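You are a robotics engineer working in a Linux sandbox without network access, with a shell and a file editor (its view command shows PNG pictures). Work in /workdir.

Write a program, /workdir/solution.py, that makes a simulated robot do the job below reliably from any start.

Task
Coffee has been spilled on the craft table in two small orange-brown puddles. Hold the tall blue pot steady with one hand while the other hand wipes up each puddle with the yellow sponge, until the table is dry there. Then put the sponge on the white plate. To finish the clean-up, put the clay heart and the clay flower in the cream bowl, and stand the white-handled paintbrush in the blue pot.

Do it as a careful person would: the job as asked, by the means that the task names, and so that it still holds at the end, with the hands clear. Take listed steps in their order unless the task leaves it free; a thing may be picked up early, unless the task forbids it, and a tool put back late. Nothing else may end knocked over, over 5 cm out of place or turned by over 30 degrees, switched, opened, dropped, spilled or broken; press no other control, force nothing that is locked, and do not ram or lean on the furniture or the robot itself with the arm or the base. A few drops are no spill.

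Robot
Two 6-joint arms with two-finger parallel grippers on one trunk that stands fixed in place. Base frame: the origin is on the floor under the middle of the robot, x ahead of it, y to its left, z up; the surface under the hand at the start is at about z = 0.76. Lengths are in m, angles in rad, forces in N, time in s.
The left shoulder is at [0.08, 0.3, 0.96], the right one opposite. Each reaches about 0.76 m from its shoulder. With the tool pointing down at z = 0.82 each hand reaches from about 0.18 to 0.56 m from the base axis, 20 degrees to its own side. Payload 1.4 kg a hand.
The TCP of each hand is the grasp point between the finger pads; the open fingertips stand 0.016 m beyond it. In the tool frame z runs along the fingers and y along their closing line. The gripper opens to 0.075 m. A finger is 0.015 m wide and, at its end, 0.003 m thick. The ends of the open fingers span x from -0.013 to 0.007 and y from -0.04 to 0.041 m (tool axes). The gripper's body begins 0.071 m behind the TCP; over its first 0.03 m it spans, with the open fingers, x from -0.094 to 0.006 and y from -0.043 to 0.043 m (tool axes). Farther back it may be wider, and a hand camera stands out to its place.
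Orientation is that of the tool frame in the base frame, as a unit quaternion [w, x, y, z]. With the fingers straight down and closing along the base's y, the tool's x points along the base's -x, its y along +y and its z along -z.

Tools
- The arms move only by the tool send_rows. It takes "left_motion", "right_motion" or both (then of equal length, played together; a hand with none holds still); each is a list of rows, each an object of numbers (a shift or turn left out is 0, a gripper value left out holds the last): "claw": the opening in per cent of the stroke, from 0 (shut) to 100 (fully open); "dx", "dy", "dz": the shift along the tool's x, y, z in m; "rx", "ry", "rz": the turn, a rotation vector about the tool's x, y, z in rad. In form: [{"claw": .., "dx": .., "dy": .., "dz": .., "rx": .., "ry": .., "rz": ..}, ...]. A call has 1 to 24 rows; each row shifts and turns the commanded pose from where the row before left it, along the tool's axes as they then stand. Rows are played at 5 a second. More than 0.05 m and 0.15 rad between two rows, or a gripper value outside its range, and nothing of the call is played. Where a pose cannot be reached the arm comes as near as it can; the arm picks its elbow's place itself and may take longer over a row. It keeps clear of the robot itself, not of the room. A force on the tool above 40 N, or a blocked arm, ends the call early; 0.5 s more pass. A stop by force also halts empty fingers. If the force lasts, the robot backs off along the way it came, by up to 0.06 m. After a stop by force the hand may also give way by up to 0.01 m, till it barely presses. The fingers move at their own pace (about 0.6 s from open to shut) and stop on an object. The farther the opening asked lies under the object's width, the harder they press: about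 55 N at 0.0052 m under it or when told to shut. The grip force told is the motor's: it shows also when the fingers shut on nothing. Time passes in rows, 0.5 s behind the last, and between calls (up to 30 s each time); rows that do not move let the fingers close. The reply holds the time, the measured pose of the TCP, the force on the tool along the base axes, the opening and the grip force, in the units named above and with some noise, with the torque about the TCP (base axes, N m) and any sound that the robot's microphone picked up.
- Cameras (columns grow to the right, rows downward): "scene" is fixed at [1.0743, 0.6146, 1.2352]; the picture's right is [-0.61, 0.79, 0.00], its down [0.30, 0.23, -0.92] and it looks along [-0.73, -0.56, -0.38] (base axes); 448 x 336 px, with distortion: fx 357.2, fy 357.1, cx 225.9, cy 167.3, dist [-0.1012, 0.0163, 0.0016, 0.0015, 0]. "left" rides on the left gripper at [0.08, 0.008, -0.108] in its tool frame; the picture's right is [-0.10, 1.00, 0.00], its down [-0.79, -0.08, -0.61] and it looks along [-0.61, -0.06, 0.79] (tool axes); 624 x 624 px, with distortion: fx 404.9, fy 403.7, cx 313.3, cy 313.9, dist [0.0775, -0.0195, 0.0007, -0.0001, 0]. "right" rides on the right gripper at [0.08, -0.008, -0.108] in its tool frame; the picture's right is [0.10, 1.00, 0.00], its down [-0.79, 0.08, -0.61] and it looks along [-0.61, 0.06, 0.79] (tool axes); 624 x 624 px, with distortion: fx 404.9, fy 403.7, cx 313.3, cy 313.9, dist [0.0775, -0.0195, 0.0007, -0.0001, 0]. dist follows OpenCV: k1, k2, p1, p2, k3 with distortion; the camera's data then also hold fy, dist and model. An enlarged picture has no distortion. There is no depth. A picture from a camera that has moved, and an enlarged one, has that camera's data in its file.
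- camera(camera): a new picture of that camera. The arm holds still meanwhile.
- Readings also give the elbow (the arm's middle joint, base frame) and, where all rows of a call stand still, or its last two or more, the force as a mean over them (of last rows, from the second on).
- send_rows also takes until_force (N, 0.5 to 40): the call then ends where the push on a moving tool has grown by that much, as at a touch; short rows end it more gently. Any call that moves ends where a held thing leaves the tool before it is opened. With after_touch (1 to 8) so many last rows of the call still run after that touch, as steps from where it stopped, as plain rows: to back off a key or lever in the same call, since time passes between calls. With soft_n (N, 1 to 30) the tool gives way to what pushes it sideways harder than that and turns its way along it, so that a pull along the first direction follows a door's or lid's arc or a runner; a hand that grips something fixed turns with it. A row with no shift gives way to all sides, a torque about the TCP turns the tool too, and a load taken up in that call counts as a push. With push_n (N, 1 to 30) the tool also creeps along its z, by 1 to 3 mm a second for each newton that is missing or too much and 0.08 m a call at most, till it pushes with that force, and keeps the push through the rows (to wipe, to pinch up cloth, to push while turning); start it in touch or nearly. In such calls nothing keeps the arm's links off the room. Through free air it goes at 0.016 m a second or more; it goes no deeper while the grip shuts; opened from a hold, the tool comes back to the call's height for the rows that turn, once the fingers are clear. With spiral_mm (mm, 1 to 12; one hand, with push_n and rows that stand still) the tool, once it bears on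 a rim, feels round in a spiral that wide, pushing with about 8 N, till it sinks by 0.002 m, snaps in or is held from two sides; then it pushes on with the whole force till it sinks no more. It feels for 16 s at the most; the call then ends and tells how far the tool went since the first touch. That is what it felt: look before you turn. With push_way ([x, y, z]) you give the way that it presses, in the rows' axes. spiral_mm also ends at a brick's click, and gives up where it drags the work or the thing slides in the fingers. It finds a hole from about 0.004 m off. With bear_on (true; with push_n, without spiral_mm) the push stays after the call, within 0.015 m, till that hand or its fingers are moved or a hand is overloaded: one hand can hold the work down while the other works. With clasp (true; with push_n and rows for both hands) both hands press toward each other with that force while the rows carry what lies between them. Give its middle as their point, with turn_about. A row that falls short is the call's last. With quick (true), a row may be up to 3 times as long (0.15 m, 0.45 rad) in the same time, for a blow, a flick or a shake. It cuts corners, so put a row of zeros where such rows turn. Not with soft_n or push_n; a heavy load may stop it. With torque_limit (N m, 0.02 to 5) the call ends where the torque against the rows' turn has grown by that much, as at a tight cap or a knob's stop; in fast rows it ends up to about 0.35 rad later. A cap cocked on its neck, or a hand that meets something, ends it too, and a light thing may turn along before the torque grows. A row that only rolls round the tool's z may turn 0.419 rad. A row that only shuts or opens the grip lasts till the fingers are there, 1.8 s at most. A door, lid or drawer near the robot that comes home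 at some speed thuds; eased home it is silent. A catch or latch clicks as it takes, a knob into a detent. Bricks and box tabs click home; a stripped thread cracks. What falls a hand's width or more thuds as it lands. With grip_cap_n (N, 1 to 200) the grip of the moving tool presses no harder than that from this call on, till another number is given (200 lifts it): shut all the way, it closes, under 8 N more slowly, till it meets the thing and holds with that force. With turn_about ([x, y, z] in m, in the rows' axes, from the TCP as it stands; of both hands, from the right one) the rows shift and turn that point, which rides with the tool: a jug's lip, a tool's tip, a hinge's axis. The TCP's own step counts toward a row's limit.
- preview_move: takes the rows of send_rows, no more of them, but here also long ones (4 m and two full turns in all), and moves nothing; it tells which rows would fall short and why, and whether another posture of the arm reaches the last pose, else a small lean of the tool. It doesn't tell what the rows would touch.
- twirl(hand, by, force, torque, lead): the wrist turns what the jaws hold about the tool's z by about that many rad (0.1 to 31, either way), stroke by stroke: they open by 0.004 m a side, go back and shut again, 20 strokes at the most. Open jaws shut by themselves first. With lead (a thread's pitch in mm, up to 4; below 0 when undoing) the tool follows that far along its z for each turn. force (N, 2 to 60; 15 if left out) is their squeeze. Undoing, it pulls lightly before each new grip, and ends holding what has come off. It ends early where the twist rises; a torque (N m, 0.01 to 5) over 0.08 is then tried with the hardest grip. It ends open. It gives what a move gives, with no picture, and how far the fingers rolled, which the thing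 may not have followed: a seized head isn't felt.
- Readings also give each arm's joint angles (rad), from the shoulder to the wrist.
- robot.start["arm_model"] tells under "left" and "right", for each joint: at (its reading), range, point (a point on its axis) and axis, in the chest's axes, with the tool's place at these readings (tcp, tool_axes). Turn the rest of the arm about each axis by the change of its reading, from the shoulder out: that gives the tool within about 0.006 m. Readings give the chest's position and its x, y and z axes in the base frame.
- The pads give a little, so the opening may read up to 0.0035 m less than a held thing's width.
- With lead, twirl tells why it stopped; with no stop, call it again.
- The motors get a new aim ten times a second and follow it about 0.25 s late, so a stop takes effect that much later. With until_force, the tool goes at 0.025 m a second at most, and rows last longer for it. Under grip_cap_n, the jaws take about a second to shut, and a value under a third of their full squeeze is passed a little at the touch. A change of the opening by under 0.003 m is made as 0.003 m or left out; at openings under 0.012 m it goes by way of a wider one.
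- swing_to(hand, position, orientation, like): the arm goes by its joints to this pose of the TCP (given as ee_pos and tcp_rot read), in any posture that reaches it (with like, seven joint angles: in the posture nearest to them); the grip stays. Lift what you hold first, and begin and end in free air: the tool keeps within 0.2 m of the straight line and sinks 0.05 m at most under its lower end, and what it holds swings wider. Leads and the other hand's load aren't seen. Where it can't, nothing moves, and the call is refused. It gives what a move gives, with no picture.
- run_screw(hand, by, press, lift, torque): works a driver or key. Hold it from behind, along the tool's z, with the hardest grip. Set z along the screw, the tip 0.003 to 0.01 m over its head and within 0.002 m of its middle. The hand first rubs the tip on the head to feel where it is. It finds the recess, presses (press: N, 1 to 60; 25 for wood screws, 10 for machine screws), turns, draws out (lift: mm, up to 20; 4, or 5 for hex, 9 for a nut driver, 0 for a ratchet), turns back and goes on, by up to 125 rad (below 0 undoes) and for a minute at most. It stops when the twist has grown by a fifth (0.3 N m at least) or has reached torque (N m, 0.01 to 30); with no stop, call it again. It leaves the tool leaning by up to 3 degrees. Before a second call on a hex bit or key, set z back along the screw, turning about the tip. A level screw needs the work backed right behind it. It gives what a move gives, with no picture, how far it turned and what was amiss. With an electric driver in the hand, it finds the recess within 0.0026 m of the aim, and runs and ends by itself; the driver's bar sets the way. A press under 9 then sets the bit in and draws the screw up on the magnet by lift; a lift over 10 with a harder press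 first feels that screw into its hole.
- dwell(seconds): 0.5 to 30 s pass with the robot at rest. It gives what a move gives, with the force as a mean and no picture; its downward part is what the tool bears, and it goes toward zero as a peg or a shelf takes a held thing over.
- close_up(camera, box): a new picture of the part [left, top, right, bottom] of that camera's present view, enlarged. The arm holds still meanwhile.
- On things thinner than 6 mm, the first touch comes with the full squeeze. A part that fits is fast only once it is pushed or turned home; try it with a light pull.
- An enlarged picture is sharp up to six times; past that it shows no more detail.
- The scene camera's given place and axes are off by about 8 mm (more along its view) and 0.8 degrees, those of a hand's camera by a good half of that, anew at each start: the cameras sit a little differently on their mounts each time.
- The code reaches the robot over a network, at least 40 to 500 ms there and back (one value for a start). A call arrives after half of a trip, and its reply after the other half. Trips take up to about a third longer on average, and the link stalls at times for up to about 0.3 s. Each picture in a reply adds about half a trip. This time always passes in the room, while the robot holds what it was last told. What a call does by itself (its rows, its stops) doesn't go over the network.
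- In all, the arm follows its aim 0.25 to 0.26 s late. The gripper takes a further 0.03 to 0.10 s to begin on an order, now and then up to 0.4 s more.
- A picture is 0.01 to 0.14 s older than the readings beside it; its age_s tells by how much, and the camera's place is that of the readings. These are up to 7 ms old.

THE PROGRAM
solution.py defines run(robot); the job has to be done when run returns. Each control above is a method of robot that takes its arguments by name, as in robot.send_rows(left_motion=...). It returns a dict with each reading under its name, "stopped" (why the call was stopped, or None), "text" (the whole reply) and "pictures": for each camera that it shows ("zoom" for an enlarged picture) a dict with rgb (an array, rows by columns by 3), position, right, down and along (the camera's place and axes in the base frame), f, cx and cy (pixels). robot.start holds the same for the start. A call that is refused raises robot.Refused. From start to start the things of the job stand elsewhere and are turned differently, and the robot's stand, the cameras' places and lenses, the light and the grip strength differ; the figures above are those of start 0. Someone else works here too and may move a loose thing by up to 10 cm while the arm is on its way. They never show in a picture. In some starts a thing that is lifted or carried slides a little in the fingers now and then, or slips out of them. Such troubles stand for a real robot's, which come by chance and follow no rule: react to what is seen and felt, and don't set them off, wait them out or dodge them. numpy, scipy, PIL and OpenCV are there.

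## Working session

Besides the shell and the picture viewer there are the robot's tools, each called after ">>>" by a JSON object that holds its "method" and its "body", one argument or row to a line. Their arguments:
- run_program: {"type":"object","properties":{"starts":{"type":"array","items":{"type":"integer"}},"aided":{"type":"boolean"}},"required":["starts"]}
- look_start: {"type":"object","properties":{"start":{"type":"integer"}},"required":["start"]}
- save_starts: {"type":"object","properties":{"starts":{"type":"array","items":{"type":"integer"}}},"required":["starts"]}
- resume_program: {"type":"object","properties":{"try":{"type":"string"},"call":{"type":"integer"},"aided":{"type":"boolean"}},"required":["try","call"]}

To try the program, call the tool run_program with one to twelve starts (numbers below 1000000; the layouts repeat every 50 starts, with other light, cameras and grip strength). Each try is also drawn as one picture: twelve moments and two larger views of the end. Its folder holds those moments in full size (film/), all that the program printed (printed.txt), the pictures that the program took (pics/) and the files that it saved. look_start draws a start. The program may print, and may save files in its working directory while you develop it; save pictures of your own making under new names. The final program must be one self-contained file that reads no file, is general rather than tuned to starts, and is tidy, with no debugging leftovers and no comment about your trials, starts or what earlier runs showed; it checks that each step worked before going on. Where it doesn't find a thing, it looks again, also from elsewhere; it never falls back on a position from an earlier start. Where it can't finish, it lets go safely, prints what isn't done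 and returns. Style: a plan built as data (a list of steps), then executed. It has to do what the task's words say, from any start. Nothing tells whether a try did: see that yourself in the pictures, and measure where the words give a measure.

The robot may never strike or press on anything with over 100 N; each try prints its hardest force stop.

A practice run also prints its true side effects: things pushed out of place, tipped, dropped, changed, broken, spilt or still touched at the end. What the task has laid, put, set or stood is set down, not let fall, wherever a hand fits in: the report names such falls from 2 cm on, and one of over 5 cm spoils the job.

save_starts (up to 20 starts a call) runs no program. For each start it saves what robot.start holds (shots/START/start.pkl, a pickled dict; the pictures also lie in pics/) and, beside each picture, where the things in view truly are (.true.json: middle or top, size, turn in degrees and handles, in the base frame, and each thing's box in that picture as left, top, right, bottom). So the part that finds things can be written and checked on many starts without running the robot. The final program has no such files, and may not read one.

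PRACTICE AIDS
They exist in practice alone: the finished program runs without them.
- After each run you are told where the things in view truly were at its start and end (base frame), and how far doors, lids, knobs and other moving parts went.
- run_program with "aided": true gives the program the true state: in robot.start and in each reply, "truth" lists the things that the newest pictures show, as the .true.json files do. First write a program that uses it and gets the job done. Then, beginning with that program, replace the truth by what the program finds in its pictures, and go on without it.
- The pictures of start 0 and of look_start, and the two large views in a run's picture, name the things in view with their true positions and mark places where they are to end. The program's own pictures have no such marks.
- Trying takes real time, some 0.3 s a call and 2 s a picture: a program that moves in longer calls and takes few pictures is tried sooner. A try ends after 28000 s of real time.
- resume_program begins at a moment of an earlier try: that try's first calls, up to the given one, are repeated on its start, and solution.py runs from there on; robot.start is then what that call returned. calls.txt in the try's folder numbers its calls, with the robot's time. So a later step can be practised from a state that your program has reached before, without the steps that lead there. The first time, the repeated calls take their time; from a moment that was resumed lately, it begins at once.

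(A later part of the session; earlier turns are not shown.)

```bash
cd /workdir && cat parts/p9_run.py parts/p7_look.py
```

```text
# ---------------------------------------------------------------------------- plan

@dataclass(frozen=True)
class Step:
    text: str
    action: callable
    arguments: tuple = ()
    needs: str = "look over the table"      # the step without which it is left out
    tries: int = 8


PLAN = [
    Step("look over the table", survey, needs="", tries=3),
    Step("find the puddles", seek_puddles, tries=3),
    Step("take the sponge", take_sponge, needs="find the puddles"),
    Step("hold the pot steady", hold_pot, needs="take the sponge"),
    Step("wipe the puddles dry", wipe_puddles, needs="hold the pot steady"),
    Step("let go of the pot", release_pot),
    Step("put the sponge on the plate", put_away, ("sponge",)),
    Step("put the clay heart in the bowl", put_away, ("heart",)),
    Step("put the clay flower in the bowl", put_away, ("flower",)),
    Step("stand the paintbrush in the pot", put_away, ("brush",)),
    Step("take the hands clear", clear_hands, needs=""),
]
AFTER_FAILURE = Step("put down what is held", let_go)


def carry_out(job, step):
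    for _ in range(step.tries):
        try:
            recover(job)
            step.action(job, *step.arguments)
            return True
        except (Trouble, Stuck, job.robot.Refused) as trouble:
            print(f"{step.text}: {trouble}")
            if isinstance(trouble, Stuck):
                break
    return False


def run(robot):
    job, undone = Job(robot), []
    for step in PLAN:
        if step.needs in undone or not carry_out(job, step):
            undone.append(step.text)
            carry_out(job, AFTER_FAILURE)
    print("Not done: " + "; ".join(undone) if undone else "All done.")
# ------------------------------------------------------------------------- looking

SURVEY = ((0.34, 0.26, 1.02, 0, 3), (0.46, 0.36, 1.0, -75, 20), (0.44, 0.17, 1.0, -40, 18),
          (0.53, 0.24, 0.95, 0, 25), (0.46, 0.2, 1.0, 85, 20), (0.38, 0.4, 0.98, 20, 5))   # x, y, z, roll, tilt


def survey_poses(hand, aside=0.0):
    for x, y, z, roll, tilt in SURVEY:
        position = (x, (y + aside) * SIDE[hand], z)
        yield tool_pose(position, azimuth(hand, position), tilt * DEG, roll=-roll * DEG * SIDE[hand])


def calibrate(job):
    """Picture the table from many poses of both hands and fit the arms to it; returns the views."""
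    views, tips = [], {}
    for aside in (0.0, 0.05, -0.03):
        for arm in job.arms.values():
            groups = {FULL_OPENING: [], 0.0: []}
            if job.robot.start[f"{arm.hand}_grip_width"] > FULL_OPENING - 0.001:
                groups[FULL_OPENING].append(View(job.robot.start["pictures"][arm.hand], arm.hand))
            for k, pose in enumerate(survey_poses(arm.hand, aside)):
                opening = FULL_OPENING if k in (0, len(SURVEY) - 1) else 0.0
                job.move(arm, pose)
                arm.open_to(opening)
                groups[opening].append(arm.picture())
            for opening, group in groups.items():
                mask = gripper_mask(group)
                for view in group:
                    view.free = (~grow(mask, 6)).astype(np.uint8)
                    view.free[len(mask) * 5 // 6:] = 0
                views += group
                if opening:
                    rays = fingertip_rays(group[0], mask)
                    miss = meet_level(ArmModel(arm.hand).mount(), rays, OPEN_TIPS[:, 2]) - OPEN_TIPS[:, :2]
                    if abs(miss).max() < 0.035 and norm(miss[0] - miss[1]) < 0.025:
                        tips[arm.hand] = rays
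        matches = match_views(views)
        if matches and len({*matches[0], *matches[1]}) >= 2 * len(SURVEY):
            models, miss = fit_arms(views, matches, tips)
            if miss < 0.003:
                for hand, model in models.items():
                    job.arms[hand].model = model
                for view in views:
                    view.pose = models[view.hand].pose(view.joints) @ models[view.hand].mount()
                return views
    raise Trouble("the pictures of the table do not agree with each other")


def vantages(job, arm, points, ignore, facing):
    """Tool poses from which the hand's camera sees the points: for each, its cost, the arm and the pose."""
    middle, other = points.mean(0), job.other(arm)
    yaw, tilt, roll, distance, aside = every(np.linspace(-1, 1, 5), np.linspace(0, 1.25, 6), np.linspace(-1.5, 1.5, 5),
                                             (0.22, 0.28, 0.35, 0.45), (-0.5, 0, 0.5))
    poses = (tool_pose(middle, azimuth(arm.hand, middle) + yaw, tilt, roll=roll)
             @ shift(distance * (0.3 - 0.2 * abs(aside)) - 0.08, distance * aside, 0.108 - distance))
    joints = arm.model.joints(poses)
    travel = joint_distance(joints - arm.aim)
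    usable = ((joint_room(joints) > 0.06) & (travel > 0.3) & (job.gaps(arm, poses, arm.balls).min(1) > 0.03)
              & (gap_to_table(place_balls(poses, arm.balls)) > SAFE_HEIGHT))
    if not usable.any():
        return []
    across_body = ramp(-SIDE[arm.hand] * joints[:, 0], 0.9, 1.4)
    poses, effort = poses[usable], (0.25 * travel + abs(aside) + 0.5 * yaw**4 + 3 * across_body)[usable]
    view = arm.locate(View(job.robot.start["pictures"][arm.hand], arm.hand))
    pixels = view.project(apply(arm.model.pose(view.joints) @ np.linalg.inv(poses), points))
    seen = cv2.remap(view.free, pixels.astype(np.float32), None, cv2.INTER_NEAREST) > 0
    cameras = (poses @ arm.model.mount())[:, :3, 3]
    rays = at_height(points[:, None] + (cameras[:, None] - points)[:, :, None] * np.linspace([0.08], [0.7], 12), 0.0)
    seen &= gap_to_things(rays, job.besides(ignore)) > 0
    seen &= gap_to_balls(rays, arm_balls(other.hand, other.pose, other.balls)) > 0.008
    offset = cameras - middle
    slant = norm(np.cross(offset, facing)) / (offset @ facing)
    costs = 8 * (1 - seen.mean(1)) + slant**2 + 3 * norm(offset) + effort
    return [(cost, arm, pose) for cost, pose in zip(costs, poses)]


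def look(job, arm):
    """A view by one hand's camera, without what the other arm hides in it."""
    view, other = arm.locate(arm.picture()), job.other(arm)
    for *centre, radius in arm_balls(other.hand, other.pose, hand_balls(other.hand, other.opening)):
        depth = (centre - view.pose[:3, 3]) @ view.pose[:3, 2]
        if depth > 0.05:
            pixel = view.project(np.array(centre)).astype(int).tolist()
            cv2.circle(view.free, pixel, round(view.focal[0] * (radius + 0.008) / depth), 0, -1)
    return view


def look_at(job, points, arms, ignore=None, facing=(0, 0, 1)):
    """A view of the points from the side that they face, by the best placed of these arms at a new pose."""
    options = [option for arm in arms for option in vantages(job, arm, points, ignore, facing)]
    for _, arm, pose in sorted(options, key=COST)[:24:3]:
        with suppress(Blocked):
            job.move(arm, pose)
            return look(job, arm)
    raise Trouble("no hand can get a view")


def ring(xy, radius, z):
    return at_height(xy + radius * heading(np.linspace(0, 2 * np.pi, 16, endpoint=False)), z)


def disc(xy, radius, z):
    return np.vstack([ring(xy, radius, z), ring(xy, radius / 2, z)[::2]])


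def seek(job, guess):
    """Look for a thing where it may be, then round about, then all over the table."""
    name, shape = guess.name, SHAPES[guess.name]
    under = [thing for thing in job.besides() if (name, thing.name) == ("sponge", "plate")]
    others = [thing for thing in job.besides(*job.lost) if thing not in under]
    across = sorted(np.arange(-0.5, 0.55, 0.2), key=lambda y: abs(y - guess.xy[1]))
    for place in [guess.xy, guess.xy, *ring(guess.xy, 0.1, 0)[::4, :2], *((np.mean(job.bare), y) for y in across)]:
        place = np.clip(place, *WORK_AREA)
        for _ in range(2):
            view = look_at(job, disc(place, shape.size + 0.025, TABLE + shape.level), job.free_arms(), name)
            thing = find(name, [view], others, (place - 0.24, place + 0.24))
            if thing.is_sure(0.97 if name == "brush" else 0.75) or thing.is_sure(0.6, 0.8) and thing.lies_like(guess):
                base = HOLLOWS["plate"][0][1] if gap_of_thing(name, thing.pose, under) < -0.015 else 0.0
                return replace(thing, base=base, contents=guess.contents)
            if not thing.is_sure(0.5, 0.8):
                break
            place = thing.xy            # a likely but unsure find gets a look of its own
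    return None


def locate_all(job):
    """Find all lost things again; what is nowhere to be seen is forgotten."""
    for name in (name for name in SHAPES if name in job.lost):
        job.things[name] = seek(job, job.things[name])
        job.lost.remove(name)
        if not job.things[name]:
            del job.things[name]


def locate(job, name):
    locate_all(job)
    if name not in job.things:
        raise Stuck(f"the {name} is nowhere to be seen")
    return job.things[name]


def confirm(job, name, view):
    """Check that a thing is still where it was, and take its exact place if the view shows enough of it."""
    known, others, reach = job.things[name], job.besides(name), SHAPES[name].size + 0.1
    here = refine(known, [view], others)
    best = find(name, [view], others, (known.xy - reach, known.xy + reach), known.base)
    leniency = 0.1 * min(job.doubts[name], 2)
    elsewhere = best.is_sure(0.45, max(1, here.fit + 0.12 + leniency)) and norm(best.xy - here.xy) > 0.006
    if elsewhere or here.in_view > 0.15 and here.fit < 0.56 - leniency:
        job.doubts[name] += 1
        if elsewhere:
            job.lose(best)
        else:
            job.distrust(name)
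        raise Trouble(f"the {name} is not seen where it was")
    if here.is_sure(0.6, 0.75):
        job.things[name] = here
    return job.things[name]


def watch_brush(job, arm):
    """The other hand's view of the brush over the pot; checks that it has not swivelled in the fingers."""
    watcher, pot, hold = job.other(arm), job.things["pot"], arm.grasp.hold
    points = np.vstack([pot.rim, apply(arm.pose, arm.grasp.load[::4])])
    side = arm.pose[:3, 1] * np.sign(arm.pose[:2, 1] @ (SHOULDER[watcher.hand][:2] - pot.xy))
    angles = np.arange(-90, 91) * DEG
    holds = hold @ shift(z=0.012) @ turn("y", angles) @ shift(z=-0.012)
    scores = []
    for steepness in (1.6, 0.8, 0.6):
        view = look_at(job, points, [watcher], "pot", side + (0, 0, steepness))
        scores.append(rod_scores(view, arm.pose @ np.linalg.inv(holds)) - 0.1 * ramp(abs(angles), 0, 15 * DEG))
        mean = np.convolve(np.mean(scores, 0), np.ones(3) / 3, "same")
        if abs(angles[mean > mean.max() - 0.2]).max() < 12 * DEG and mean.max() > 0.55:
            break
    if abs(angles[mean.argmax()]) > 6 * DEG and mean.max() > 0.5:
        arm.grasp = replace(arm.grasp, hold=holds[mean.argmax()])
        raise Trouble("the brush has swivelled in the fingers")
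    return view


def wet_points(job, puddle, faintest):
    """The points in and round a puddle that still look stained, or that could not be seen."""
    grid = Grid(puddle.min(0) - 0.06, puddle.max(0) + 0.06, 0.001)
    away = cKDTree(puddle).query(grid.xy)[0]
    unseen, stained = away < 0.003, np.zeros(grid.shape, bool)
    for _ in range(4):
        wanted = grid.xy[grow(unseen, 8)]
        view = look_at(job, at_height(wanted[::1 + len(wanted) // 40], TABLE), job.free_arms())
        stain, seen = stain_map(view, grid, job.besides(), away > 0.008)
        stained |= grow(stain > faintest, -2) & (away < 0.015)
        unseen &= ~seen
        if not unseen.any():
            break
    return grid.xy[stained | unseen]
```

```bash
cd /workdir && cat parts/p6_plan.py
```

```text
# -------------------------------------------------------------------------- grasps

PAD = np.array([(x, 0, 0.016 - up) for up in np.arange(0, 0.04, 0.001)
                for x in np.arange(0.0065, -0.008 - 0.8 * up, -0.001)])


@dataclass(frozen=True)
class Handling:
    """How a thing is taken between the fingers."""
    tips: float         # height of the fingertips over the table
    top: float          # height up to which the pads touch it
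    force: float
    most_lean: float    # of the fingers' broad side towards the table
    give: float = 0.0   # how much narrower it may get in the grip


HANDLING = {"pot": Handling(0.072, 0.095, 20, 10 * DEG),
            "bowl": Handling(0.052, 0.068, 20, 10 * DEG),
            "sponge": Handling(0.011, 0.032, 8.5, 20 * DEG, 0.035),
            "heart": Handling(0.0035, 0.012, 30, 25 * DEG),
            "flower": Handling(0.002, 0.013, 45, 15 * DEG),
            "brush": Handling(0.002, 0.009, 45, 30 * DEG)}


@dataclass(eq=False)
class Grasp:
    name: str
    hold: np.ndarray    # the tool's pose in the thing's frame
    width: float
    cost: float

    @property
    def opening(self):
        return min(self.width + 0.026, FULL_OPENING)

    @property
    def release(self):
        return min(self.width + 0.01 + HANDLING[self.name].give, FULL_OPENING)

    @property
    def load(self):
        """Points of the held thing in the tool frame."""
        return apply(np.linalg.inv(self.hold), SHAPES[self.name].points)


def rim_pinches(outline):
    """Pinches of a flat thing's rim that still hold when they are aimed some millimetres off."""
    rim = np.vstack([outline + (np.roll(outline, 1, 0) - outline) * k / 8 for k in range(8)])
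    offsets = np.arange(-0.04, 0.04, 0.001)
    for angle in np.arange(0, np.pi, 5 * DEG):
        axes = turn("z", angle)[:2, :2]
        along, across = (rim @ axes).T
        touched = abs(across - offsets[:, None]) < 0.006
        high, low = np.where(touched, along, -1).argmax(1), np.where(touched, along, 1).argmin(1)
        width = along[high] - along[low]
        chord = np.arctan2(across[high] - across[low], width)
        slant = np.max([abs(chord + np.arctan(np.gradient(along[end], offsets))) for end in (high, low)], 0)
        fails = (slant > 25 * DEG) | (width > 0.066) | (width < 0.04)
        leeway = abs(offsets[:, None] - offsets[fails]).min(1)
        k = leeway.argmax()
        if leeway[k] > 0.0045:
            middle = axes @ (along[low[k]] + width[k] / 2, offsets[k])
            yield *middle, angle, width[k], 0.008 / leeway[k] + slant[k] + 0.005 / (FULL_OPENING - width[k])


def pinches(name):
    """Where a thing can be pinched, in its own frame: x, y, closing direction, width and cost."""
    if name in HOLLOWS:
        radius = HOLLOWS[name][-1][0] + 0.002
        return [(*radius * heading(angle), angle, 0.005, 0) for angle in np.arange(0, 2 * np.pi, 15 * DEG)]
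    if name == "sponge":
        return [(x, 0, np.pi / 2, 0.06, 25 * abs(x)) for x in (-0.012, 0, 0.012)]
    if name == "brush":
        return [(x, 0, np.pi / 2, 0.007, 10 * abs(x - 0.03)) for x in (-0.02, 0, 0.02, 0.035, 0.05)]
    return list(rim_pinches(SHAPES[name].outline))


@lru_cache
def grasps(name):
    handling, found = HANDLING[name], []
    places, flare = pinches(name), np.eye(4)
    if name in HOLLOWS:
        slope = np.arctan2(*np.diff(HOLLOWS[name], axis=0)[-1])
        flare = shift(z=handling.top) @ turn("y", slope) @ shift(z=-handling.top)
    for tilt in np.arange(-handling.most_lean, 46 * DEG, 5 * DEG):
        pad = apply(tool_pose((0, 0, 0), 0, tilt), PAD)
        rise = handling.tips - pad[:, 2].min()
        touching = pad[pad[:, 2] + rise < handling.top, 0]
        back = touching.min() + np.ptp(touching) / 2 if name in HOLLOWS else touching.mean()
        found += [Grasp(name, shift(x, y) @ turn("z", angle) @ flare @ turn("z", side)
                        @ tool_pose((-back, 0, rise), 0, tilt), width, cost + 0.5 * tilt**2)
                  for x, y, angle, width, cost in places for side in (-np.pi / 2, np.pi / 2)]
    return found


# ------------------------------------------------------------------------- targets

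SQUEEZED_SPONGE = (0.033, 0.02)     # half length and half width of what it surely touches


@dataclass
class Target:
    """Ways to bring a held thing somewhere: for each, the thing's poses in order, and a cost."""
    ways: np.ndarray
    costs: np.ndarray
    upright: bool = False       # the thing ends standing, so the hand has to leave it sideways


def tightness(gap):
    """The cost of passing something this closely."""
    return np.where(gap > 0.003, 0.008 / np.clip(gap, 0.003, 0.04) - 0.2, np.inf)


def lowered(poses, height):
    """Ways that come straight down on each of the poses from this height."""
    return shift(z=np.linspace(height, 0, 4)) @ poses[:, None]


def lying_in(name, dish, layer):
    """The thing laid in the middle of a dish, on a layer of what lies there already."""
    yaw, tip_x, tip_y = every(np.arange(0, 360, 15) * DEG, (-0.15, 0, 0.15), (-0.15, 0, 0.15))
    poses = turn("x", tip_x) @ turn("y", tip_y) @ turn("z", yaw)
    points, wall = apply(poses, SHAPES[name].points), np.array(HOLLOWS[dish.name])
    floor = np.maximum(np.interp(norm(points[..., :2]), *wall.T), wall[0, 1] + layer)
    rest = shift(*dish.xy, TABLE + (floor - points[..., 2]).max(1)) @ poses
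    return Target(lowered(rest, wall[-1, 1] + 0.015 - layer), 4 * np.hypot(tip_x, tip_y))


def standing_in(pot):
    """The brush stood on its handle's end on the pot's floor, leaning a little."""
    toward, lean, spin = every(np.arange(0, 360, 45), (8, 16), np.arange(0, 360, 15)) * DEG
    foot = shift(*pot.xy, TABLE + HOLLOWS["pot"][0][1]) @ turn("z", toward) @ shift(-0.045 * np.tan(lean))
    rest = foot @ turn("y", lean - np.pi / 2) @ turn("x", spin) @ shift(BRUSH_HALF, 0, -SHAPES["brush"].level)
    return Target(lowered(rest, 0.115), 1.5 * lean, upright=True)


def leaning_in(pot):
    """The poses in which the brush may come to rest against the pot's rim."""
    toward, lean, aside = every(np.arange(0, 360, 3) * DEG, np.arange(6, 36, 1.5) * DEG, (-0.004, 0, 0.004))
    rim = shift(*pot.xy, TABLE + SHAPES["pot"].level) @ turn("z", toward) @ shift(0.028, aside)
    return rim @ turn("y", lean - np.pi / 2) @ shift(BRUSH_HALF - 0.09 / np.cos(lean), 0, -SHAPES["brush"].level)


def gap_of_thing(name, poses, things):
    return gap_to_things(at_height(apply(poses, SHAPES[name].points), 0.0), things)


def wiping(puddle, things):
    """The sponge set down at one corner of a puddle and led round it, over all of its edge."""
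    ways, costs = [], []
    for yaw, (margin, cost) in product(np.arange(0, 360, 10) * DEG, ((0.012, 0), (0.004, 0.6), (-0.004, 1.5))):
        local = puddle @ turn("z", yaw)[:2, :2]
        spare = SQUEEZED_SPONGE - np.ptp(local, axis=0) / 2
        half = np.maximum(-spare, 0.008) + margin
        for ahead in {0.0, max(spare[0] - 0.005, 0.0)}:     # a small stain may also go under one end
            middle = (local.min(0) + local.max(0)) / 2 - (ahead, 0)
            lap = middle + half * [(-1, -1), (-1, -1), (-1, 0), (-1, 1), (0, 1), (1, 1), (1, 0), (1, -1), (0, -1)]
            ways.append(turn("z", yaw) @ shift(*lap.T, TABLE + np.r_[0.03, np.zeros(8)]))
            costs.append(cost + 10 * ahead)
    ways = np.array(ways)
    return Target(ways, costs + tightness(gap_of_thing("sponge", ways, things).min(1) + 0.004))


# ------------------------------------------------------------------------ planning

SAFE_HEIGHT = 0.105     # over the table, clear of anything that may stand on it
COST = itemgetter(0)    # of an option


class Job:
    """The arms, what is known about the table, and how to get about on it."""

    def __init__(self, robot):
        self.robot = robot
        self.arms = {hand: Arm(robot, hand) for hand in SIDE}
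        self.views = []             # of the table as it was at first
        self.things = {}            # what stands on the table itself
        self.lost = set()           # things whose place is only a guess
        self.doubts = Counter()     # how often a close view has not shown a thing
        self.homes = {}             # where the things stood at first
        self.put_away = []
        self.puddles = []           # the points of each puddle that is still wet
        self.moved_last = None
        self.bare = (0.2, 0.9)      # x from the table's front edge to the mat

    def other(self, arm):
        return next(other for other in self.arms.values() if other is not arm)

    def holder(self, name):
        return next((arm for arm in self.arms.values() if arm.grasp and arm.grasp.name == name), None)

    def free_arms(self):
        return [arm for arm in self.arms.values() if arm is not self.holder("pot")]

    def lose(self, thing):
        self.things[thing.name] = thing
        self.lost.add(thing.name)

    def distrust(self, name):
        """Something is amiss at this thing: it and its neighbours are to be looked at again."""
        self.lost |= {thing.name for thing in self.besides() if not self.holder(thing.name)
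                      and norm(thing.xy - self.things[name].xy) < SHAPES[thing.name].size + 0.18}

    def besides(self, *names):
        return [thing for thing in self.things.values() if thing.name not in names]

    def gaps(self, arm, poses, balls, ignore=None):
        """How far the arm stays from table, things and other arm at these tool poses; fingertips may touch the table."""
        placed, other = arm_balls(arm.hand, poses, balls), self.other(arm)
        taken = arm_balls(other.hand, np.array([other.pose, *other.way_out, *other.reserved]), other.balls)
        x, _, z, radius = np.moveaxis(placed, -1, 0)
        over_table = np.where(radius > 0.004, z - TABLE, 1)
        over_mat = np.maximum(self.bare[1] + 0.005 - x, z - TABLE - 0.005)
        return np.stack([(np.minimum(over_table, over_mat) - radius).min(-1),
                         gap_to_things(placed, self.besides(ignore)),
                         gap_to_balls(placed, taken.reshape(-1, 4)) - 0.015], -1)

    def way_costs(self, arm, ways, balls, limits, ignore=None):
        """The cost of each way of tool poses; infinite if it is blocked or costs more than its limit."""
        room = joint_room(arm.model.joints(ways)).min(1)
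        costs = np.where(room > 0.05, 0.06 / np.clip(room, 0.05, 0.6) - 0.1, np.inf)
        open_ways = costs < limits
        if open_ways.any():
            costs[open_ways] += tightness(self.gaps(arm, ways[open_ways], balls, ignore).min((1, 2)))
        return np.where(costs < limits, costs, np.inf)

    def best_way(self, arm, grasp, target, limit=np.inf):
        """The cost and the tool poses of the best way to a target with this grasp."""
        ways = target.ways @ grasp.hold
        whole = np.concatenate([ways, backing_off(ways[:, -1])], 1) if target.upright else ways
        costs = target.costs + self.way_costs(arm, whole, hand_balls(arm.hand, grasp.release),
                                              min(limit, 99) - target.costs, grasp.name)
        return costs.min(), ways[costs.argmin()]

    def open_grasps(self, thing, arms):
        """The cost, arm and grasp of each way to take a thing, cheapest first."""
        options = []
        for arm in arms:
            ways = approach(thing.pose @ np.array([grasp.hold for grasp in grasps(thing.name)]))
            balls = hand_balls(arm.hand, max(grasp.opening for grasp in grasps(thing.name)))
            costs = self.way_costs(arm, ways, balls, np.inf, thing.name)
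            options += [(cost + grasp.cost, arm, grasp) for cost, grasp in zip(costs, grasps(thing.name))]
        return sorted((option for option in options if np.isfinite(option[0])), key=COST)

    def best_grasp(self, thing, arms, targets):
        """The cost, arm and grasp with which a thing is best taken and brought to all the targets."""
        best = (np.inf, None, None)
        for cost, arm, grasp in self.open_grasps(thing, arms):
            for k, target in enumerate(targets):
                least = sum(later.costs.min() for later in targets[k:])
                if cost + least + 0.1 >= best[0]:
                    break
                cost += self.best_way(arm, grasp, target, best[0] - cost)[0]
            else:
                best = min(best, (cost, arm, grasp), key=COST)
        return best

    def room_for(self, name, poses):
        """How much bare, dry table a thing has round it at each of these poses."""
        points = apply(poses, SHAPES[name].points)
        room = [gap_of_thing(name, poses, self.besides(name)),
                points[..., 0].min(-1) - self.bare[0] - 0.01, self.bare[1] + 0.02 - points[..., 0].max(-1)]
        return np.min(room + [cKDTree(wet).query(points[..., :2])[0].min(-1) for wet in self.puddles], 0)

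    def lying_costs(self, name, poses, arms, targets):
        """For each pose in which a thing might be left on the table: the cost of going on from there."""
        room = self.room_for(name, poses)
        free, costs = room > 0.01, np.full(len(poses), np.inf)
        for arm, grasp in product(arms, grasps(name)[::3] if free.any() else []):
            first = self.way_costs(arm, approach(poses[free] @ grasp.hold), hand_balls(arm.hand, grasp.opening),
                                   costs[free] - grasp.cost, name)
            if np.isfinite(first).any():
                onward = sum(self.best_way(arm, grasp, target)[0] for target in targets)
                costs[free] = np.minimum(costs[free], grasp.cost + 2 * first + onward)
        return costs + tightness(room - 0.007)

    def parking(self, name, arms, targets):
        """The thing laid on bare table, where it can be taken anew and brought to the targets."""
        x, y, yaw = every(np.linspace(*self.bare, 7)[1:-1], np.arange(-0.42, 0.43, 0.06), np.arange(0, 360, 30) * DEG)
        poses = shift(x, y, TABLE) @ turn("z", yaw)
        return Target(lowered(poses, 0.05), self.lying_costs(name, poses, arms, targets))

    def best_push(self, thing, arms, targets):
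        """The cost, arm and tool poses for sliding a thing with shut fingers to where it can be grasped."""
        toward, length = every(np.arange(0, 360, 20) * DEG, (0.03, 0.05, 0.075, 0.1, 0.13))
        slides = shift(*(np.linspace(0, length, 5).T * heading(toward).T[..., None]))
        costs = 10 * length + self.lying_costs(thing.name, slides[:, -1] @ thing.pose, arms, targets)
        costs += tightness(gap_of_thing(thing.name, slides[:, 1:] @ thing.pose, self.besides(thing.name)).min(1))
        yaw, tilt, roll, slack = every(np.arange(-90, 91, 15) * DEG, np.arange(0, 61, 7.5) * DEG,
                                       np.arange(-90, 91, 45) * DEG, (0.014, 0.022, 0.032))
        best = (np.inf, None, None)
        for arm, k in product(self.free_arms(), np.flatnonzero(np.isfinite(costs))):
            along, across = ((thing.rim[:, :2] - thing.xy) @ turn("z", toward[k])[:2, :2]).T
            behind = thing.xy + (along[abs(across) < 0.015].min() - slack)[:, None] * heading(toward[k])
            start = tool_pose(at_height(behind, 0.0), azimuth(arm.hand, thing.xy) + yaw, tilt, roll=roll)
            start[:, 2, 3] = TABLE + 0.004 - apply(start, PAD)[..., 2].min(1)
            touch = shift(*(slack - 0.004) * heading(toward[k])[:, None]) @ start
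            ways = np.concatenate([approach(start), slides[k, 1:] @ touch[:, None]], 1)
            balls = hand_balls(arm.hand, 0.0)
            total = costs[k] + 40 * slack + tightness(gap_to_things(place_balls(start, balls), [thing]))
            total += self.way_costs(arm, ways, balls, min(best[0], 99) - total, thing.name)
            best = min(best, (total.min(), arm, ways[total.argmin()]), key=COST)
        return best

    def aside(self, dish, thing, arms, targets):
        """A dish slid to about where it stood at first, so that it is out of a thing's way."""
        toward, length = every(np.arange(0, 360, 30) * DEG, (0.018, 0.034))
        places = self.homes[dish.name] + length[:, None] * heading(toward)
        ways = shift(*np.linspace((0, 0), places - dish.xy, 4).T) @ dish.pose
        gaps = gap_of_thing(dish.name, ways, self.besides(dish.name))
        costs = (np.where(norm(places - dish.xy) > 0.013, 25 * length, np.inf)
                 + tightness(self.room_for(dish.name, ways[:, -1]))
                 + tightness(gaps[:, 1:].min(1) - np.minimum(gaps[:, 0], 0)))
        for k in np.flatnonzero(np.isfinite(costs)):
            self.things[dish.name] = replace(dish, xy=places[k])
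            costs[k] += self.best_grasp(thing, arms, targets())[0]
        self.things[dish.name] = dish
        return Target(ways, costs)

    def route(self, arm, goal, height):
        """Joint readings to pass on the shortest clear way to a tool pose, at this height if possible."""
        balls, ends = arm.balls, np.array([arm.aim, arm.model.joints(goal)])

        def room_at(joints):
            poses = arm.model.pose(joints)
            return poses[:, :3, 3], self.gaps(arm, poses, balls), gap_to_table(place_balls(poses, balls))

        def detours(pose):
            up, back, tilt = every((0.035, 0.07, 0.11, 0.16), (0, 0.03, 0.08), (0, 0.35))
            frame = shift(*pose[:3, 3]) @ turn("z", azimuth(arm.hand, pose[:3, 3]))
            joints = arm.model.joints(frame @ shift(-back, 0, up) @ turn("y", -tilt) @ np.linalg.inv(frame) @ pose)
            return list(np.clip(joints[joint_room(joints) > -0.25], JOINT_LOW + 0.04, JOINT_HIGH - 0.04))

        @lru_cache(None)
        def leg(a, b):
            """The least gap and height between two nodes; near the ends, less is asked for."""
            places, gaps, heights = room_at(joint_line(nodes[a], nodes[b], 0.05))
            away = places[:, None] - end_places
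            tight = gaps < (end_gaps - 0.002 + 0.15 * norm(away)[..., None]).min(1)
            low = heights < (end_heights - 0.004 + 0.7 * norm(away[..., :2])).min(1)
            return gaps[tight].min(initial=1), heights[low].min(initial=1)

        end_places, end_gaps, end_heights = room_at(ends)
        outward = [ends[0], *detours(arm.model.pose(ends[0])), arm.model.joints(rest_pose(arm.hand))]
        nodes = outward + detours(goal) + [ends[1]]
        routes = [(0, a, b, len(nodes) - 1) for a in range(len(outward)) for b in range(len(outward), len(nodes))]
        routes.sort(key=lambda route: joint_distance(np.diff([nodes[k] for k in route], axis=0)).sum())
        for needed, route in product(((0.028, height), (0.015, height), (0.015, 0.02), (0.006, 0.01)), routes):
            if all(np.greater(leg(a, b), needed).all() for a, b in (route[:2], route[2:], route[1:3])):
                return [nodes[k] for k in sorted(set(route))]
        raise Blocked(f"the {arm.hand} arm has no clear way")

    def move(self, arm, goal):
        corners = self.route(arm, goal, 0.03 if arm is self.holder("sponge") else SAFE_HEIGHT)
        step, self.moved_last = 0.08 if arm.grasp else 0.12, arm
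        arm.drive(np.vstack([[*joint_line(a, b, step), b] for a, b in zip(corners, corners[1:])]))


def rest_pose(hand):
    return tool_pose((0.3, 0.36 * SIDE[hand], 0.98), 0.25 * SIDE[hand], 5 * DEG)


def approach(poses):
    """Ways down to each grasping pose, from where the hand's camera sees what lies under the fingers."""
    slant = np.maximum(-poses[..., 2, 0], 0)
    hover = shift(z=0.065 + 0.05 * slant) @ poses @ shift(0.012 + 0.04 * slant, 0, -0.012)
    return np.stack([hover, shift(z=0.025) @ poses, poses], -3)


def backing_off(poses):
    """Ways on which the open fingers come off a standing thing."""
    return np.stack([shift(z=0.015) @ poses, shift(z=0.025) @ poses @ shift(z=-0.06)], -3)
```

```bash
cd /workdir && cat parts/p3_find.py parts/p4_room.py
```

```text
# -------------------------------------------------------------------------- things

def draw_outline(discs=(), polygon=None):
    """Evenly spaced points round a union of discs (x, y, r) and a polygon, all given in mm."""
    canvas = np.zeros((1000, 1000), np.uint8)
    for x, y, r in discs:
        cv2.circle(canvas, (round(500 + 4 * x), round(500 + 4 * y)), round(4 * r), 1, -1)
    if polygon:
        cv2.fillPoly(canvas, [np.round(500 + 4 * np.array(polygon)).astype(np.int32)], 1)
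    contour = cv2.findContours(canvas, cv2.RETR_EXTERNAL, cv2.CHAIN_APPROX_NONE)[0][0][:, 0]
    return (contour[::max(len(contour) // 100, 6)] - 500) / 4000


@dataclass(frozen=True, eq=False)
class Shape:
    """What a thing looks like from above, and the room that it takes."""
    outline: np.ndarray     # its most telling level edge
    level: float            # height of that edge over the table
    colour: str             # colour map that is high inside the edge
    period: float           # turn after which it looks the same; 0 if it is round
    match: float            # least score of a true find
    solids: tuple           # upright cylinders (x, y, radius, height) that cover it

    @property
    def size(self):
        return norm(self.outline).max()

    @property
    def points(self):
        return np.vstack([at_height(self.outline[::3], 0.0), at_height(self.outline[1::3], self.level)])


PETALS = ((-26.3, -10.7, 10.3), (-22.3, 17, 12.2), (3.1, 27, 12.6),
          (24.1, 1.2, 12.1), (15.6, -28.9, 9.4), (-12.8, -28.5, 11.1))
DOME = (-2, -5, 23)
BRUSH_HALF = 0.093          # the bristles are at the brush's +x end
SHAPES = {
    "pot": Shape(draw_outline([(0, 0, 34)]), 0.094, "blue", 0, 0.68, ((0, 0, 0.036, 0.095),)),
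    "bowl": Shape(draw_outline([(0, 0, 74)]), 0.067, "cream", 0, 0.64, ((0, 0, 0.075, 0.068),)),
    "plate": Shape(draw_outline([(0, 0, 99.5)]), 0.019, "white", 0, 0.65, ((0, 0, 0.1, 0.02),)),
    "sponge": Shape(draw_outline(polygon=[(-44.5, -30), (44.5, -30), (44.5, 30), (-44.5, 30)]),
                    0.031, "green", np.pi, 0.62,
                    tuple((x, y, 0.018, 0.032) for x in (-0.03, 0, 0.03) for y in (-0.014, 0.014))),
    "flower": Shape(draw_outline(PETALS + (DOME,)), 0.013, "pale", 2 * np.pi, 0.55,
                    ((0, 0, 0.04, 0.014), (-0.002, -0.005, 0.022, 0.035))),
    "heart": Shape(draw_outline([(-14.3, 11.2, 14.2), (14.3, 11.2, 14.2)],
                                [(0, -26), (24, 0.8), (0, 11), (-24, 0.8)]),
                   0.012, "pale", 2 * np.pi, 0.7, ((0, 0.003, 0.03, 0.012),)),
    "brush": Shape(draw_outline(polygon=[(-93, -2), (93, -3.5), (93, 3.5), (-93, 2)]),
                   0.004, "pale", 2 * np.pi, 0.7,
                   tuple((x, 0, 0.006, 0.007) for x in np.linspace(-0.09, 0.09, 15))),
}
STANDING_BRUSH = (0, 0, 0.068, 0.175)       # the room over the pot that it may lean into


@dataclass(eq=False)
class Thing:
    name: str
    xy: np.ndarray
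    yaw: float
    base: float = 0.0       # height of its underside over the table
    score: float = 1.0
    in_view: float = 1.0    # share of it that the pictures showed
    contents: tuple = ()    # solids of what has been put in it

    @property
    def fit(self):
        """The score of the part in view, as a share of what a true find has at least."""
        return self.score / max(self.in_view, 0.15) / SHAPES[self.name].match

    def is_sure(self, least_in_view=0.7, least_fit=1.0):
        return self.in_view > least_in_view and self.fit > least_fit

    def lies_like(self, other):
        period = SHAPES[self.name].period
        return norm(self.xy - other.xy) < 0.014 and (not period or abs(wrap(self.yaw - other.yaw, period)) < 15 * DEG)

    @property
    def rim(self):
        return apply(self.pose, at_height(SHAPES[self.name].outline[::5], SHAPES[self.name].level))

    @property
    def pose(self):
        return shift(*self.xy, TABLE + self.base) @ turn("z", self.yaw)

    @property
    def solids(self):
        solids = np.array(SHAPES[self.name].solids + self.contents, float)
        solids[:, :2] = apply(self.pose, at_height(solids[:, :2], 0.0))[:, :2]
        return solids + (0, 0, 0, self.base)

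    def hull(self):
        ring = heading(np.linspace(0, 2 * np.pi, 16, endpoint=False))
        return np.vstack([at_height((x, y) + r * ring, TABLE + z)
                          for x, y, r, height in self.solids for z in (0, height)])


# ------------------------------------------------------------------ finding things

WORK_AREA = ((0.22, -0.7), (0.8, 0.68))


def ramp(value, low, high):
    return np.clip((value - low) / (high - low), 0, 1)


def colour_maps(rgb, seen):
    """How much each pixel has each colour, from 0 to 1, judged against the wood in the picture."""
    red, green, blue = np.moveaxis(np.log(rgb + 6), -1, 0)
    warm, cool = red - green, blue - green
    wood = seen & (warm > -0.02) & (warm < 0.4) & (cool < -0.17) & (cool > -0.8) & (green > 4.6)
    plain = wood & (cool < -0.22)
    wood_warm, wood_cool = np.median([warm[plain], cool[plain]], 1) if plain.sum() > 200 else (0.2, -0.36)
    light = ramp(green, 4.2, 4.6) * ramp(warm, -0.12, -0.04)
    return {"blue": ramp(blue - red, 0.05, 0.3) * ramp(green, 5.2, 4.8),
            "green": ramp(wood_warm - warm, 0.26, 0.4) * ramp(-cool, 0.03, 0.15),
            "white": ramp(cool / wood_cool, 0.5, 0.3) * ramp(green, 4.7, 5.1),
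            "pale": ramp(cool / wood_cool, 0.85, 0.55) * light,
            "cream": ramp(cool / wood_cool, 1.15, 0.85) * light,
            "red": ramp(warm - wood_warm, 0.1, 0.3),
            "wood": wood * ramp(cool / wood_cool, 0.45, 0.65)}


def edge_field(rgb):
    """Strength and direction of edges as complex numbers, with the angle doubled."""
    light = np.log(rgb + 20)
    slope = cv2.Sobel(light, -1, 0, 1, scale=1 / 8) + 1j * cv2.Sobel(light, -1, 1, 0, scale=1 / 8)
    tensor = (slope**2).mean(-1)
    return tensor / (abs(tensor) + 0.025**2)


def top_views(views, grid, z, hiders=()):
    """For each view: the plane z from above, where it is seen, and how much the view counts there."""
    points = at_height(grid.xy, z)
    for view in views:
        open_to_view = np.ones_like(view.free)
        for thing in hiders:
            pixels = np.clip(view.project(thing.hull()), -5000, 5000).astype(np.int32)
            cv2.fillConvexPoly(open_to_view, cv2.convexHull(pixels), 0)
        footprint = view.footprint(points)
        smooth = blur(view.rgb, np.clip(0.4 * grid.step / footprint.min(), 0.5, 4))
        flat, seen = view.from_above(np.dstack([smooth, open_to_view]), grid, z)
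        seen = grow(seen & (flat[..., 3] > 0.5), -1)
        if seen.any():
            yield np.ascontiguousarray(flat[..., :3]), seen, seen / (footprint**2 + 0.0007**2)


def evidence(name, views, grid, others, base):
    """Layers over the grid, averaged over the views: two of edges, the thing's colour, red, and 'seen'."""
    shape = SHAPES[name]
    hiders = [thing for thing in others if SHAPES[thing.name].level > shape.level + 0.015]
    total = np.zeros(grid.shape + (5,), np.float32)
    for flat, seen, weight in top_views(views, grid, TABLE + base + shape.level, hiders):
        colours, edges = colour_maps(flat, seen), edge_field(blur(flat, 0.0007 / grid.step))
        colour = colours[shape.colour].astype(np.float32)
        if name == "brush":                     # keep only what is thin
            disc = cv2.getStructuringElement(cv2.MORPH_ELLIPSE, (round(0.018 / grid.step) | 1,) * 2)
            colour = cv2.morphologyEx(colour, cv2.MORPH_TOPHAT, disc)
        total += np.dstack([edges.real, edges.imag, colour, colours["red"], seen]) * weight[..., None]
    return total / np.maximum(total[..., 4:], 1e-6)


def probes(name, yaw):
    """Points about a thing's middle, and the weight of each evidence layer at each of them."""
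    def group(points, *weights):
        return points, np.stack(np.broadcast_arrays(*weights, points[:, 0])[:-1], -1) / len(points)

    def stretch(start, end, y=0.0):
        return np.linspace((start, y), (end, y), round((end - start) / 0.002))

    if name == "brush":
        groups = [group(stretch(-0.092, 0.05), 0, 0, 0.65, 0), group(stretch(0.079, 0.091), 0, 0, -0.1, 0.4),
                  group(stretch(-0.108, -0.095), 0, 0, -0.1, -0.1), group(stretch(0.06, 0.073), 0, 0, 0, -0.2),
                  *(group(stretch(-0.09, 0.09, y), 0, 0, -0.2, 0) for y in (-0.007, 0.007))]
    else:
        outline = SHAPES[name].outline
        along = np.roll(outline, -1, 0) - np.roll(outline, 1, 0)
        across = 2 * (np.arctan2(along[:, 1], along[:, 0]) + yaw) + np.pi
        groups = [group(outline, 0.7 * np.cos(across), 0.7 * np.sin(across), 0, 0),
                  group(np.vstack([outline[::2] * k for k in (0.3, 0.6, 0.85)]), 0, 0, 0.45, 0),
                  group(outline[::2] * (1 + 0.016 / norm(outline[::2]))[:, None], 0, 0, -0.25, 0)]
    points, weights = (np.vstack(part) for part in zip(*groups))
    return points @ turn("z", yaw)[:2, :2].T, weights


def search(name, views, grid, others, base):
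    """The best place and turn for a thing on a coarse grid, off the other things."""
    layers = evidence(name, views, grid, others, base)
    reach = norm(probes(name, 0.0)[0]).max()
    half = int(reach / grid.step) + 2
    vacant = np.ones(grid.shape, bool)
    for x, y, radius, _ in (solid for thing in others for solid in thing.solids):
        vacant &= norm(grid.xy - (x, y)) > radius + 0.004
    best = Thing(name, grid.low, 0.0, base, -1.0)
    for yaw in np.arange(0, SHAPES[name].period or 1e-3, 2.5 * grid.step / reach):
        points, weights = probes(name, yaw)
        kernel = np.zeros((2 * half + 1, 2 * half + 1, 4), np.float32)
        np.add.at(kernel, tuple(np.round(points / grid.step + half).astype(int).T), weights)
        score = vacant * sum(cv2.filter2D(layers[..., k], -1, kernel[..., k], borderType=cv2.BORDER_CONSTANT)
                             for k in np.flatnonzero(weights.any(0)))
        cell = np.unravel_index(score.argmax(), score.shape)
        if score[cell] > best.score:
            best = Thing(name, grid.xy[cell], yaw, base, score[cell])
    return best


def refine(thing, views, others):
    """The thing fitted finely, within some millimetres of where it was found."""
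    shape, size = SHAPES[thing.name], SHAPES[thing.name].size
    grid = Grid(thing.xy - size - 0.04, thing.xy + size + 0.04, 0.001)
    layers = blur(evidence(thing.name, views, grid, others, thing.base), 0.8)
    moves = np.array(list(product(range(-3, 4), repeat=2)))
    for step in (0.0022, 0.001, 0.0004):
        options = []
        for yaw in thing.yaw + np.arange(-3, 4) * step / size if shape.period else [0.0]:
            points, weights = probes(thing.name, yaw)
            cells = ((thing.xy + step * moves[:, None] + points - grid.low) / grid.step).astype(np.float32)
            values = cv2.remap(layers, cells[..., 1], cells[..., 0], cv2.INTER_LINEAR)
            score = (values[..., :4] * weights).sum((1, 2))
            k = score.argmax()
            options.append(replace(thing, xy=thing.xy + step * moves[k], yaw=yaw, score=score[k],
                                   in_view=values[k, :, 4].mean()))
        thing = max(options, key=lambda option: option.score)
    return thing


def find(name, views, others, area=WORK_AREA, base=0.0):
    return refine(search(name, views, Grid(*area, 0.002), others, base), views, others)


def along_brush(view, layers, poses, stations, offsets):
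    """A picture's layers for each offset beside the brush, each pose of it, and each station along it."""
    axis = apply(poses, np.outer(stations, (1, 0, 0)) + (0, 0, SHAPES["brush"].level))
    aside = np.cross(poses[:, None, :3, 0], axis - view.pose[:3, 3])
    aside /= norm(aside)[..., None]
    return np.array([cv2.remap(layers, view.project(axis + offset * aside).astype(np.float32), None, cv2.INTER_LINEAR)
                     for offset in offsets])


def brush_scores(view, poses):
    """How well a view shows the brush at each of these poses in space: a light shaft with a red tip."""
    red, green, blue = np.moveaxis(np.log(blur(view.rgb, 0.8) + 6), -1, 0)
    layers = np.dstack([green + blue, red - green, view.free])

    def ridge(layer, start, end):
        stations = np.linspace(start, end, 3 + round((end - start) / 0.005))
        left, middle, right = along_brush(view, layers, poses, stations, (-0.007, 0, 0.007))
        return (ramp((middle - np.maximum(left, right))[..., layer], 0.03, 0.35) * (middle[..., 2] > 0.99)).mean(1)

    return (0.6 * ridge(0, -0.09, 0.05) + 0.4 * ridge(1, 0.079, 0.09)
            - 0.15 * ridge(1, 0.064, 0.073) - 0.15 * ridge(1, 0.096, 0.105))


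def rod_scores(view, poses):
    """How well a view shows a rod like the brush within 0.01 m of each pose, before any background."""
    red, green, blue = np.moveaxis(np.log(blur(view.rgb, 0.8) + 20), -1, 0)
    layers = np.dstack([0.6 * green, blue - red, red - green, view.free])
    strips = along_brush(view, layers, poses, np.linspace(-0.087, 0.087, 96), np.linspace(-0.017, 0.017, 35))
    strips = strips.reshape(35, len(poses), 12, 8, 4).mean(3)
    middle = (strips[5:-7] + strips[7:-5]) / 2
    to_left, to_right = (middle - strips[:-12])[..., :3], (middle - strips[12:])[..., :3]
    contrast = (to_left * to_right).sum(-1) / (np.maximum(norm(to_left), norm(to_right)) + 1e-6)
    seen = middle[..., 3] > 0.7
    return ((ramp(contrast, 0.03, 0.15) * seen).sum(-1) / np.maximum(seen.sum(-1), 7)).max(0)


def coffee_map(views, grid, things):
    """Where the table looks like coffee, where like wood, and where it is seen at all."""
    total = np.zeros(grid.shape + (3,), np.float32)
    for flat, seen, weight in top_views(views, grid, TABLE, things):
        colours = colour_maps(flat, seen)
        total += np.dstack([colours["red"], colours["wood"], seen]) * weight[..., None]
    return np.moveaxis(total / np.maximum(total[..., 2:], 1e-6) > 0.6, -1, 0)


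def find_bare_table(views, things):
    """The x of the table's front edge, and of the mat that covers its far side."""
    grid = Grid((0.22, -0.3), (0.85, 0.3), 0.002)
    _, wood, seen = coffee_map(views, grid, things)
    bare = np.flatnonzero(wood.sum(1) > 0.4 * seen.sum(1))
    run = max(np.split(bare, 1 + np.flatnonzero(np.diff(bare) > 3)), key=len)
    return grid.xy[run[[0, -1]], 0, 0] if len(run) > 100 else None


def find_puddles(views, things, bare):
    """The points of each coffee-coloured patch that has bare wood round it, largest first."""
    grid = Grid((bare[0] + 0.012, WORK_AREA[0][1]), (bare[1], WORK_AREA[1][1]), 0.002)
    coffee, wood, seen = coffee_map(views, grid, things)
    count, labels = cv2.connectedComponents(grow(grow(coffee, -2), 2).astype(np.uint8))
    puddles = []
    for patch in (labels == k for k in range(1, count)):
        round_it = grow(patch, 7) & ~grow(patch, 2) & seen
        if 0.0005 < patch.sum() * grid.step**2 < 0.012 and wood[round_it].sum() > 0.72 * round_it.sum():
            puddles.append(grid.xy[patch | grow(patch, 5) & ~seen])
    return sorted(puddles, key=len, reverse=True)


def stain_map(view, grid, things, dry):
    """How much warmer in colour each cell is than the dry wood beside it, and where that is seen."""
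    for flat, seen, _ in top_views([view], grid, TABLE, things):
        warm = np.log((flat[..., 0] + 6) / (flat[..., 1] + 6))
        wood = dry & (colour_maps(flat, seen)["wood"] > 0.5)
        if wood.sum() > 300:
            return (warm - np.percentile(warm[wood], 90)) * seen, seen
    return np.zeros(grid.shape), np.zeros(grid.shape, bool)


# ----------------------------------------------------------------------- clearance
# The robot and what it holds are balls (x, y, z, radius); things are upright cylinders.

FULL_OPENING = 0.075
FINGER_SLICES = ((0.0143, -0.008, 0.0034), (0.005, -0.015, 0.005), (-0.005, -0.024, 0.007),
                 (-0.017, -0.035, 0.011), (-0.03, -0.05, 0.016), (-0.044, -0.072, 0.022),
                 (-0.058, -0.094, 0.025))                        # z, far edge in x, thickness
HOLLOWS = {"pot": ((0, 0.004), (0.029, 0.004), (0.031, 0.095)),    # inner walls as (radius, height)
           "bowl": ((0, 0.008), (0.034, 0.008), (0.053, 0.022), (0.065, 0.043), (0.071, 0.068)),
           "plate": ((0, 0.009), (0.06, 0.009), (0.1, 0.02))}


def hand_balls(hand, opening):
    """The hand in the tool frame: fingers, slide, motors, and the camera on its stalk."""
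    balls = [(x, side * (opening + thick) / 2, z, thick / 2)
             for side in (-1, 1) for z, edge, thick in FINGER_SLICES
             for x in np.linspace(edge + thick / 2, 0.0065 - thick / 2, 2 + int(-edge / 0.02))]
    balls += [(x, y, -0.08, 0.014) for x in np.linspace(-0.082, -0.006, 4) for y in (-0.032, 0, 0.032)]
    balls += [(-0.044, 0, z, 0.032) for z in (-0.11, -0.145, -0.18)]
    balls += [(x, 0.005 * SIDE[hand], -0.12, 0.008) for x in (0, 0.02, 0.04, 0.06)]
    return np.array(balls + [(0.086, 0.008 * SIDE[hand], -0.116, 0.019)])


def place_balls(pose, balls):
    centres = apply(pose, balls[:, :3])
    return at_height(centres, balls[:, 3])


def arm_balls(hand, pose, balls):
    """The given balls of the tool frame, with those of wrist and forearm, in the base frame."""
    elbow, pitch, wrist, _ = link_frames(hand, inverse(hand, pose))
    return np.concatenate([place_balls(pose, balls),
                           place_balls(wrist, np.array([[0, 0, 0.06, 0.044]])),
                           place_balls(pitch, np.array([[0, 0, 0, 0.048]])),
                           place_balls(elbow, np.array([[x, 0, 0.06, 0.04] for x in (0, 0.06, 0.12, 0.18)]))], -2)


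def gap_to_things(balls, things):
    """Least distance from the balls to the things; leading axes of balls are kept."""
    gap = np.full(balls.shape[:-2], 1.0)
    up = balls[..., 2] - TABLE
    for thing in things:
        for k, (x, y, radius, height) in enumerate(thing.solids):
            out = np.hypot(balls[..., 0] - x, balls[..., 1] - y)
            beside, above = out - radius, up - height
            away = np.where((beside > 0) & (above > 0), np.hypot(beside, above), np.maximum(beside, above))
            if k == 0 and thing.name in HOLLOWS:
                wall = np.array(HOLLOWS[thing.name])
                runs = np.diff(wall, axis=0) / norm(np.diff(wall, axis=0))[:, None]
                within = [(up - z) * dr - (out - r) * dz for (r, z), (dr, dz) in zip(wall, runs)]
                away = np.maximum(away, np.min(within, 0))
            gap = np.minimum(gap, (away - balls[..., 3]).min(-1))
    return gap


def gap_to_table(balls):
    return (balls[..., 2] - balls[..., 3]).min(-1) - TABLE


def gap_to_balls(balls, others):
    """Least distance from the balls to other balls, up to 0.06 m."""
    flat = balls.reshape(-1, 4)
    gap = np.full(len(flat), 0.06)
    near = np.flatnonzero(np.isfinite(cKDTree(others[:, :3]).query(flat[:, :3], distance_upper_bound=0.15)[0]))
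    for part in np.array_split(near, 1 + len(near) // 2000):
        gap[part] = (cdist(flat[part, :3], others[:, :3]) - others[:, 3]).min(1) - flat[part, 3]
    return gap.reshape(balls.shape[:-1]).min(-1)


def line(start, end, step=0.015):
    """Poses from just after start to end, on a straight line and turning evenly."""
    twist = twist_between(start, end)
    count = max(1, int(np.ceil(max(norm(twist[:3]), 0.15 * norm(twist[3:])) / step)))
    return np.array([start @ twist_pose(twist * k / count) for k in range(1, count + 1)])


def joint_distance(change):
    return norm(change * (2, 2, 1.5, 1, 1, 1))


def joint_line(start, end, step):
    count = max(1, int(np.ceil(joint_distance(end - start) / step)))
    return np.linspace(start, end, count + 1)[1:]
```

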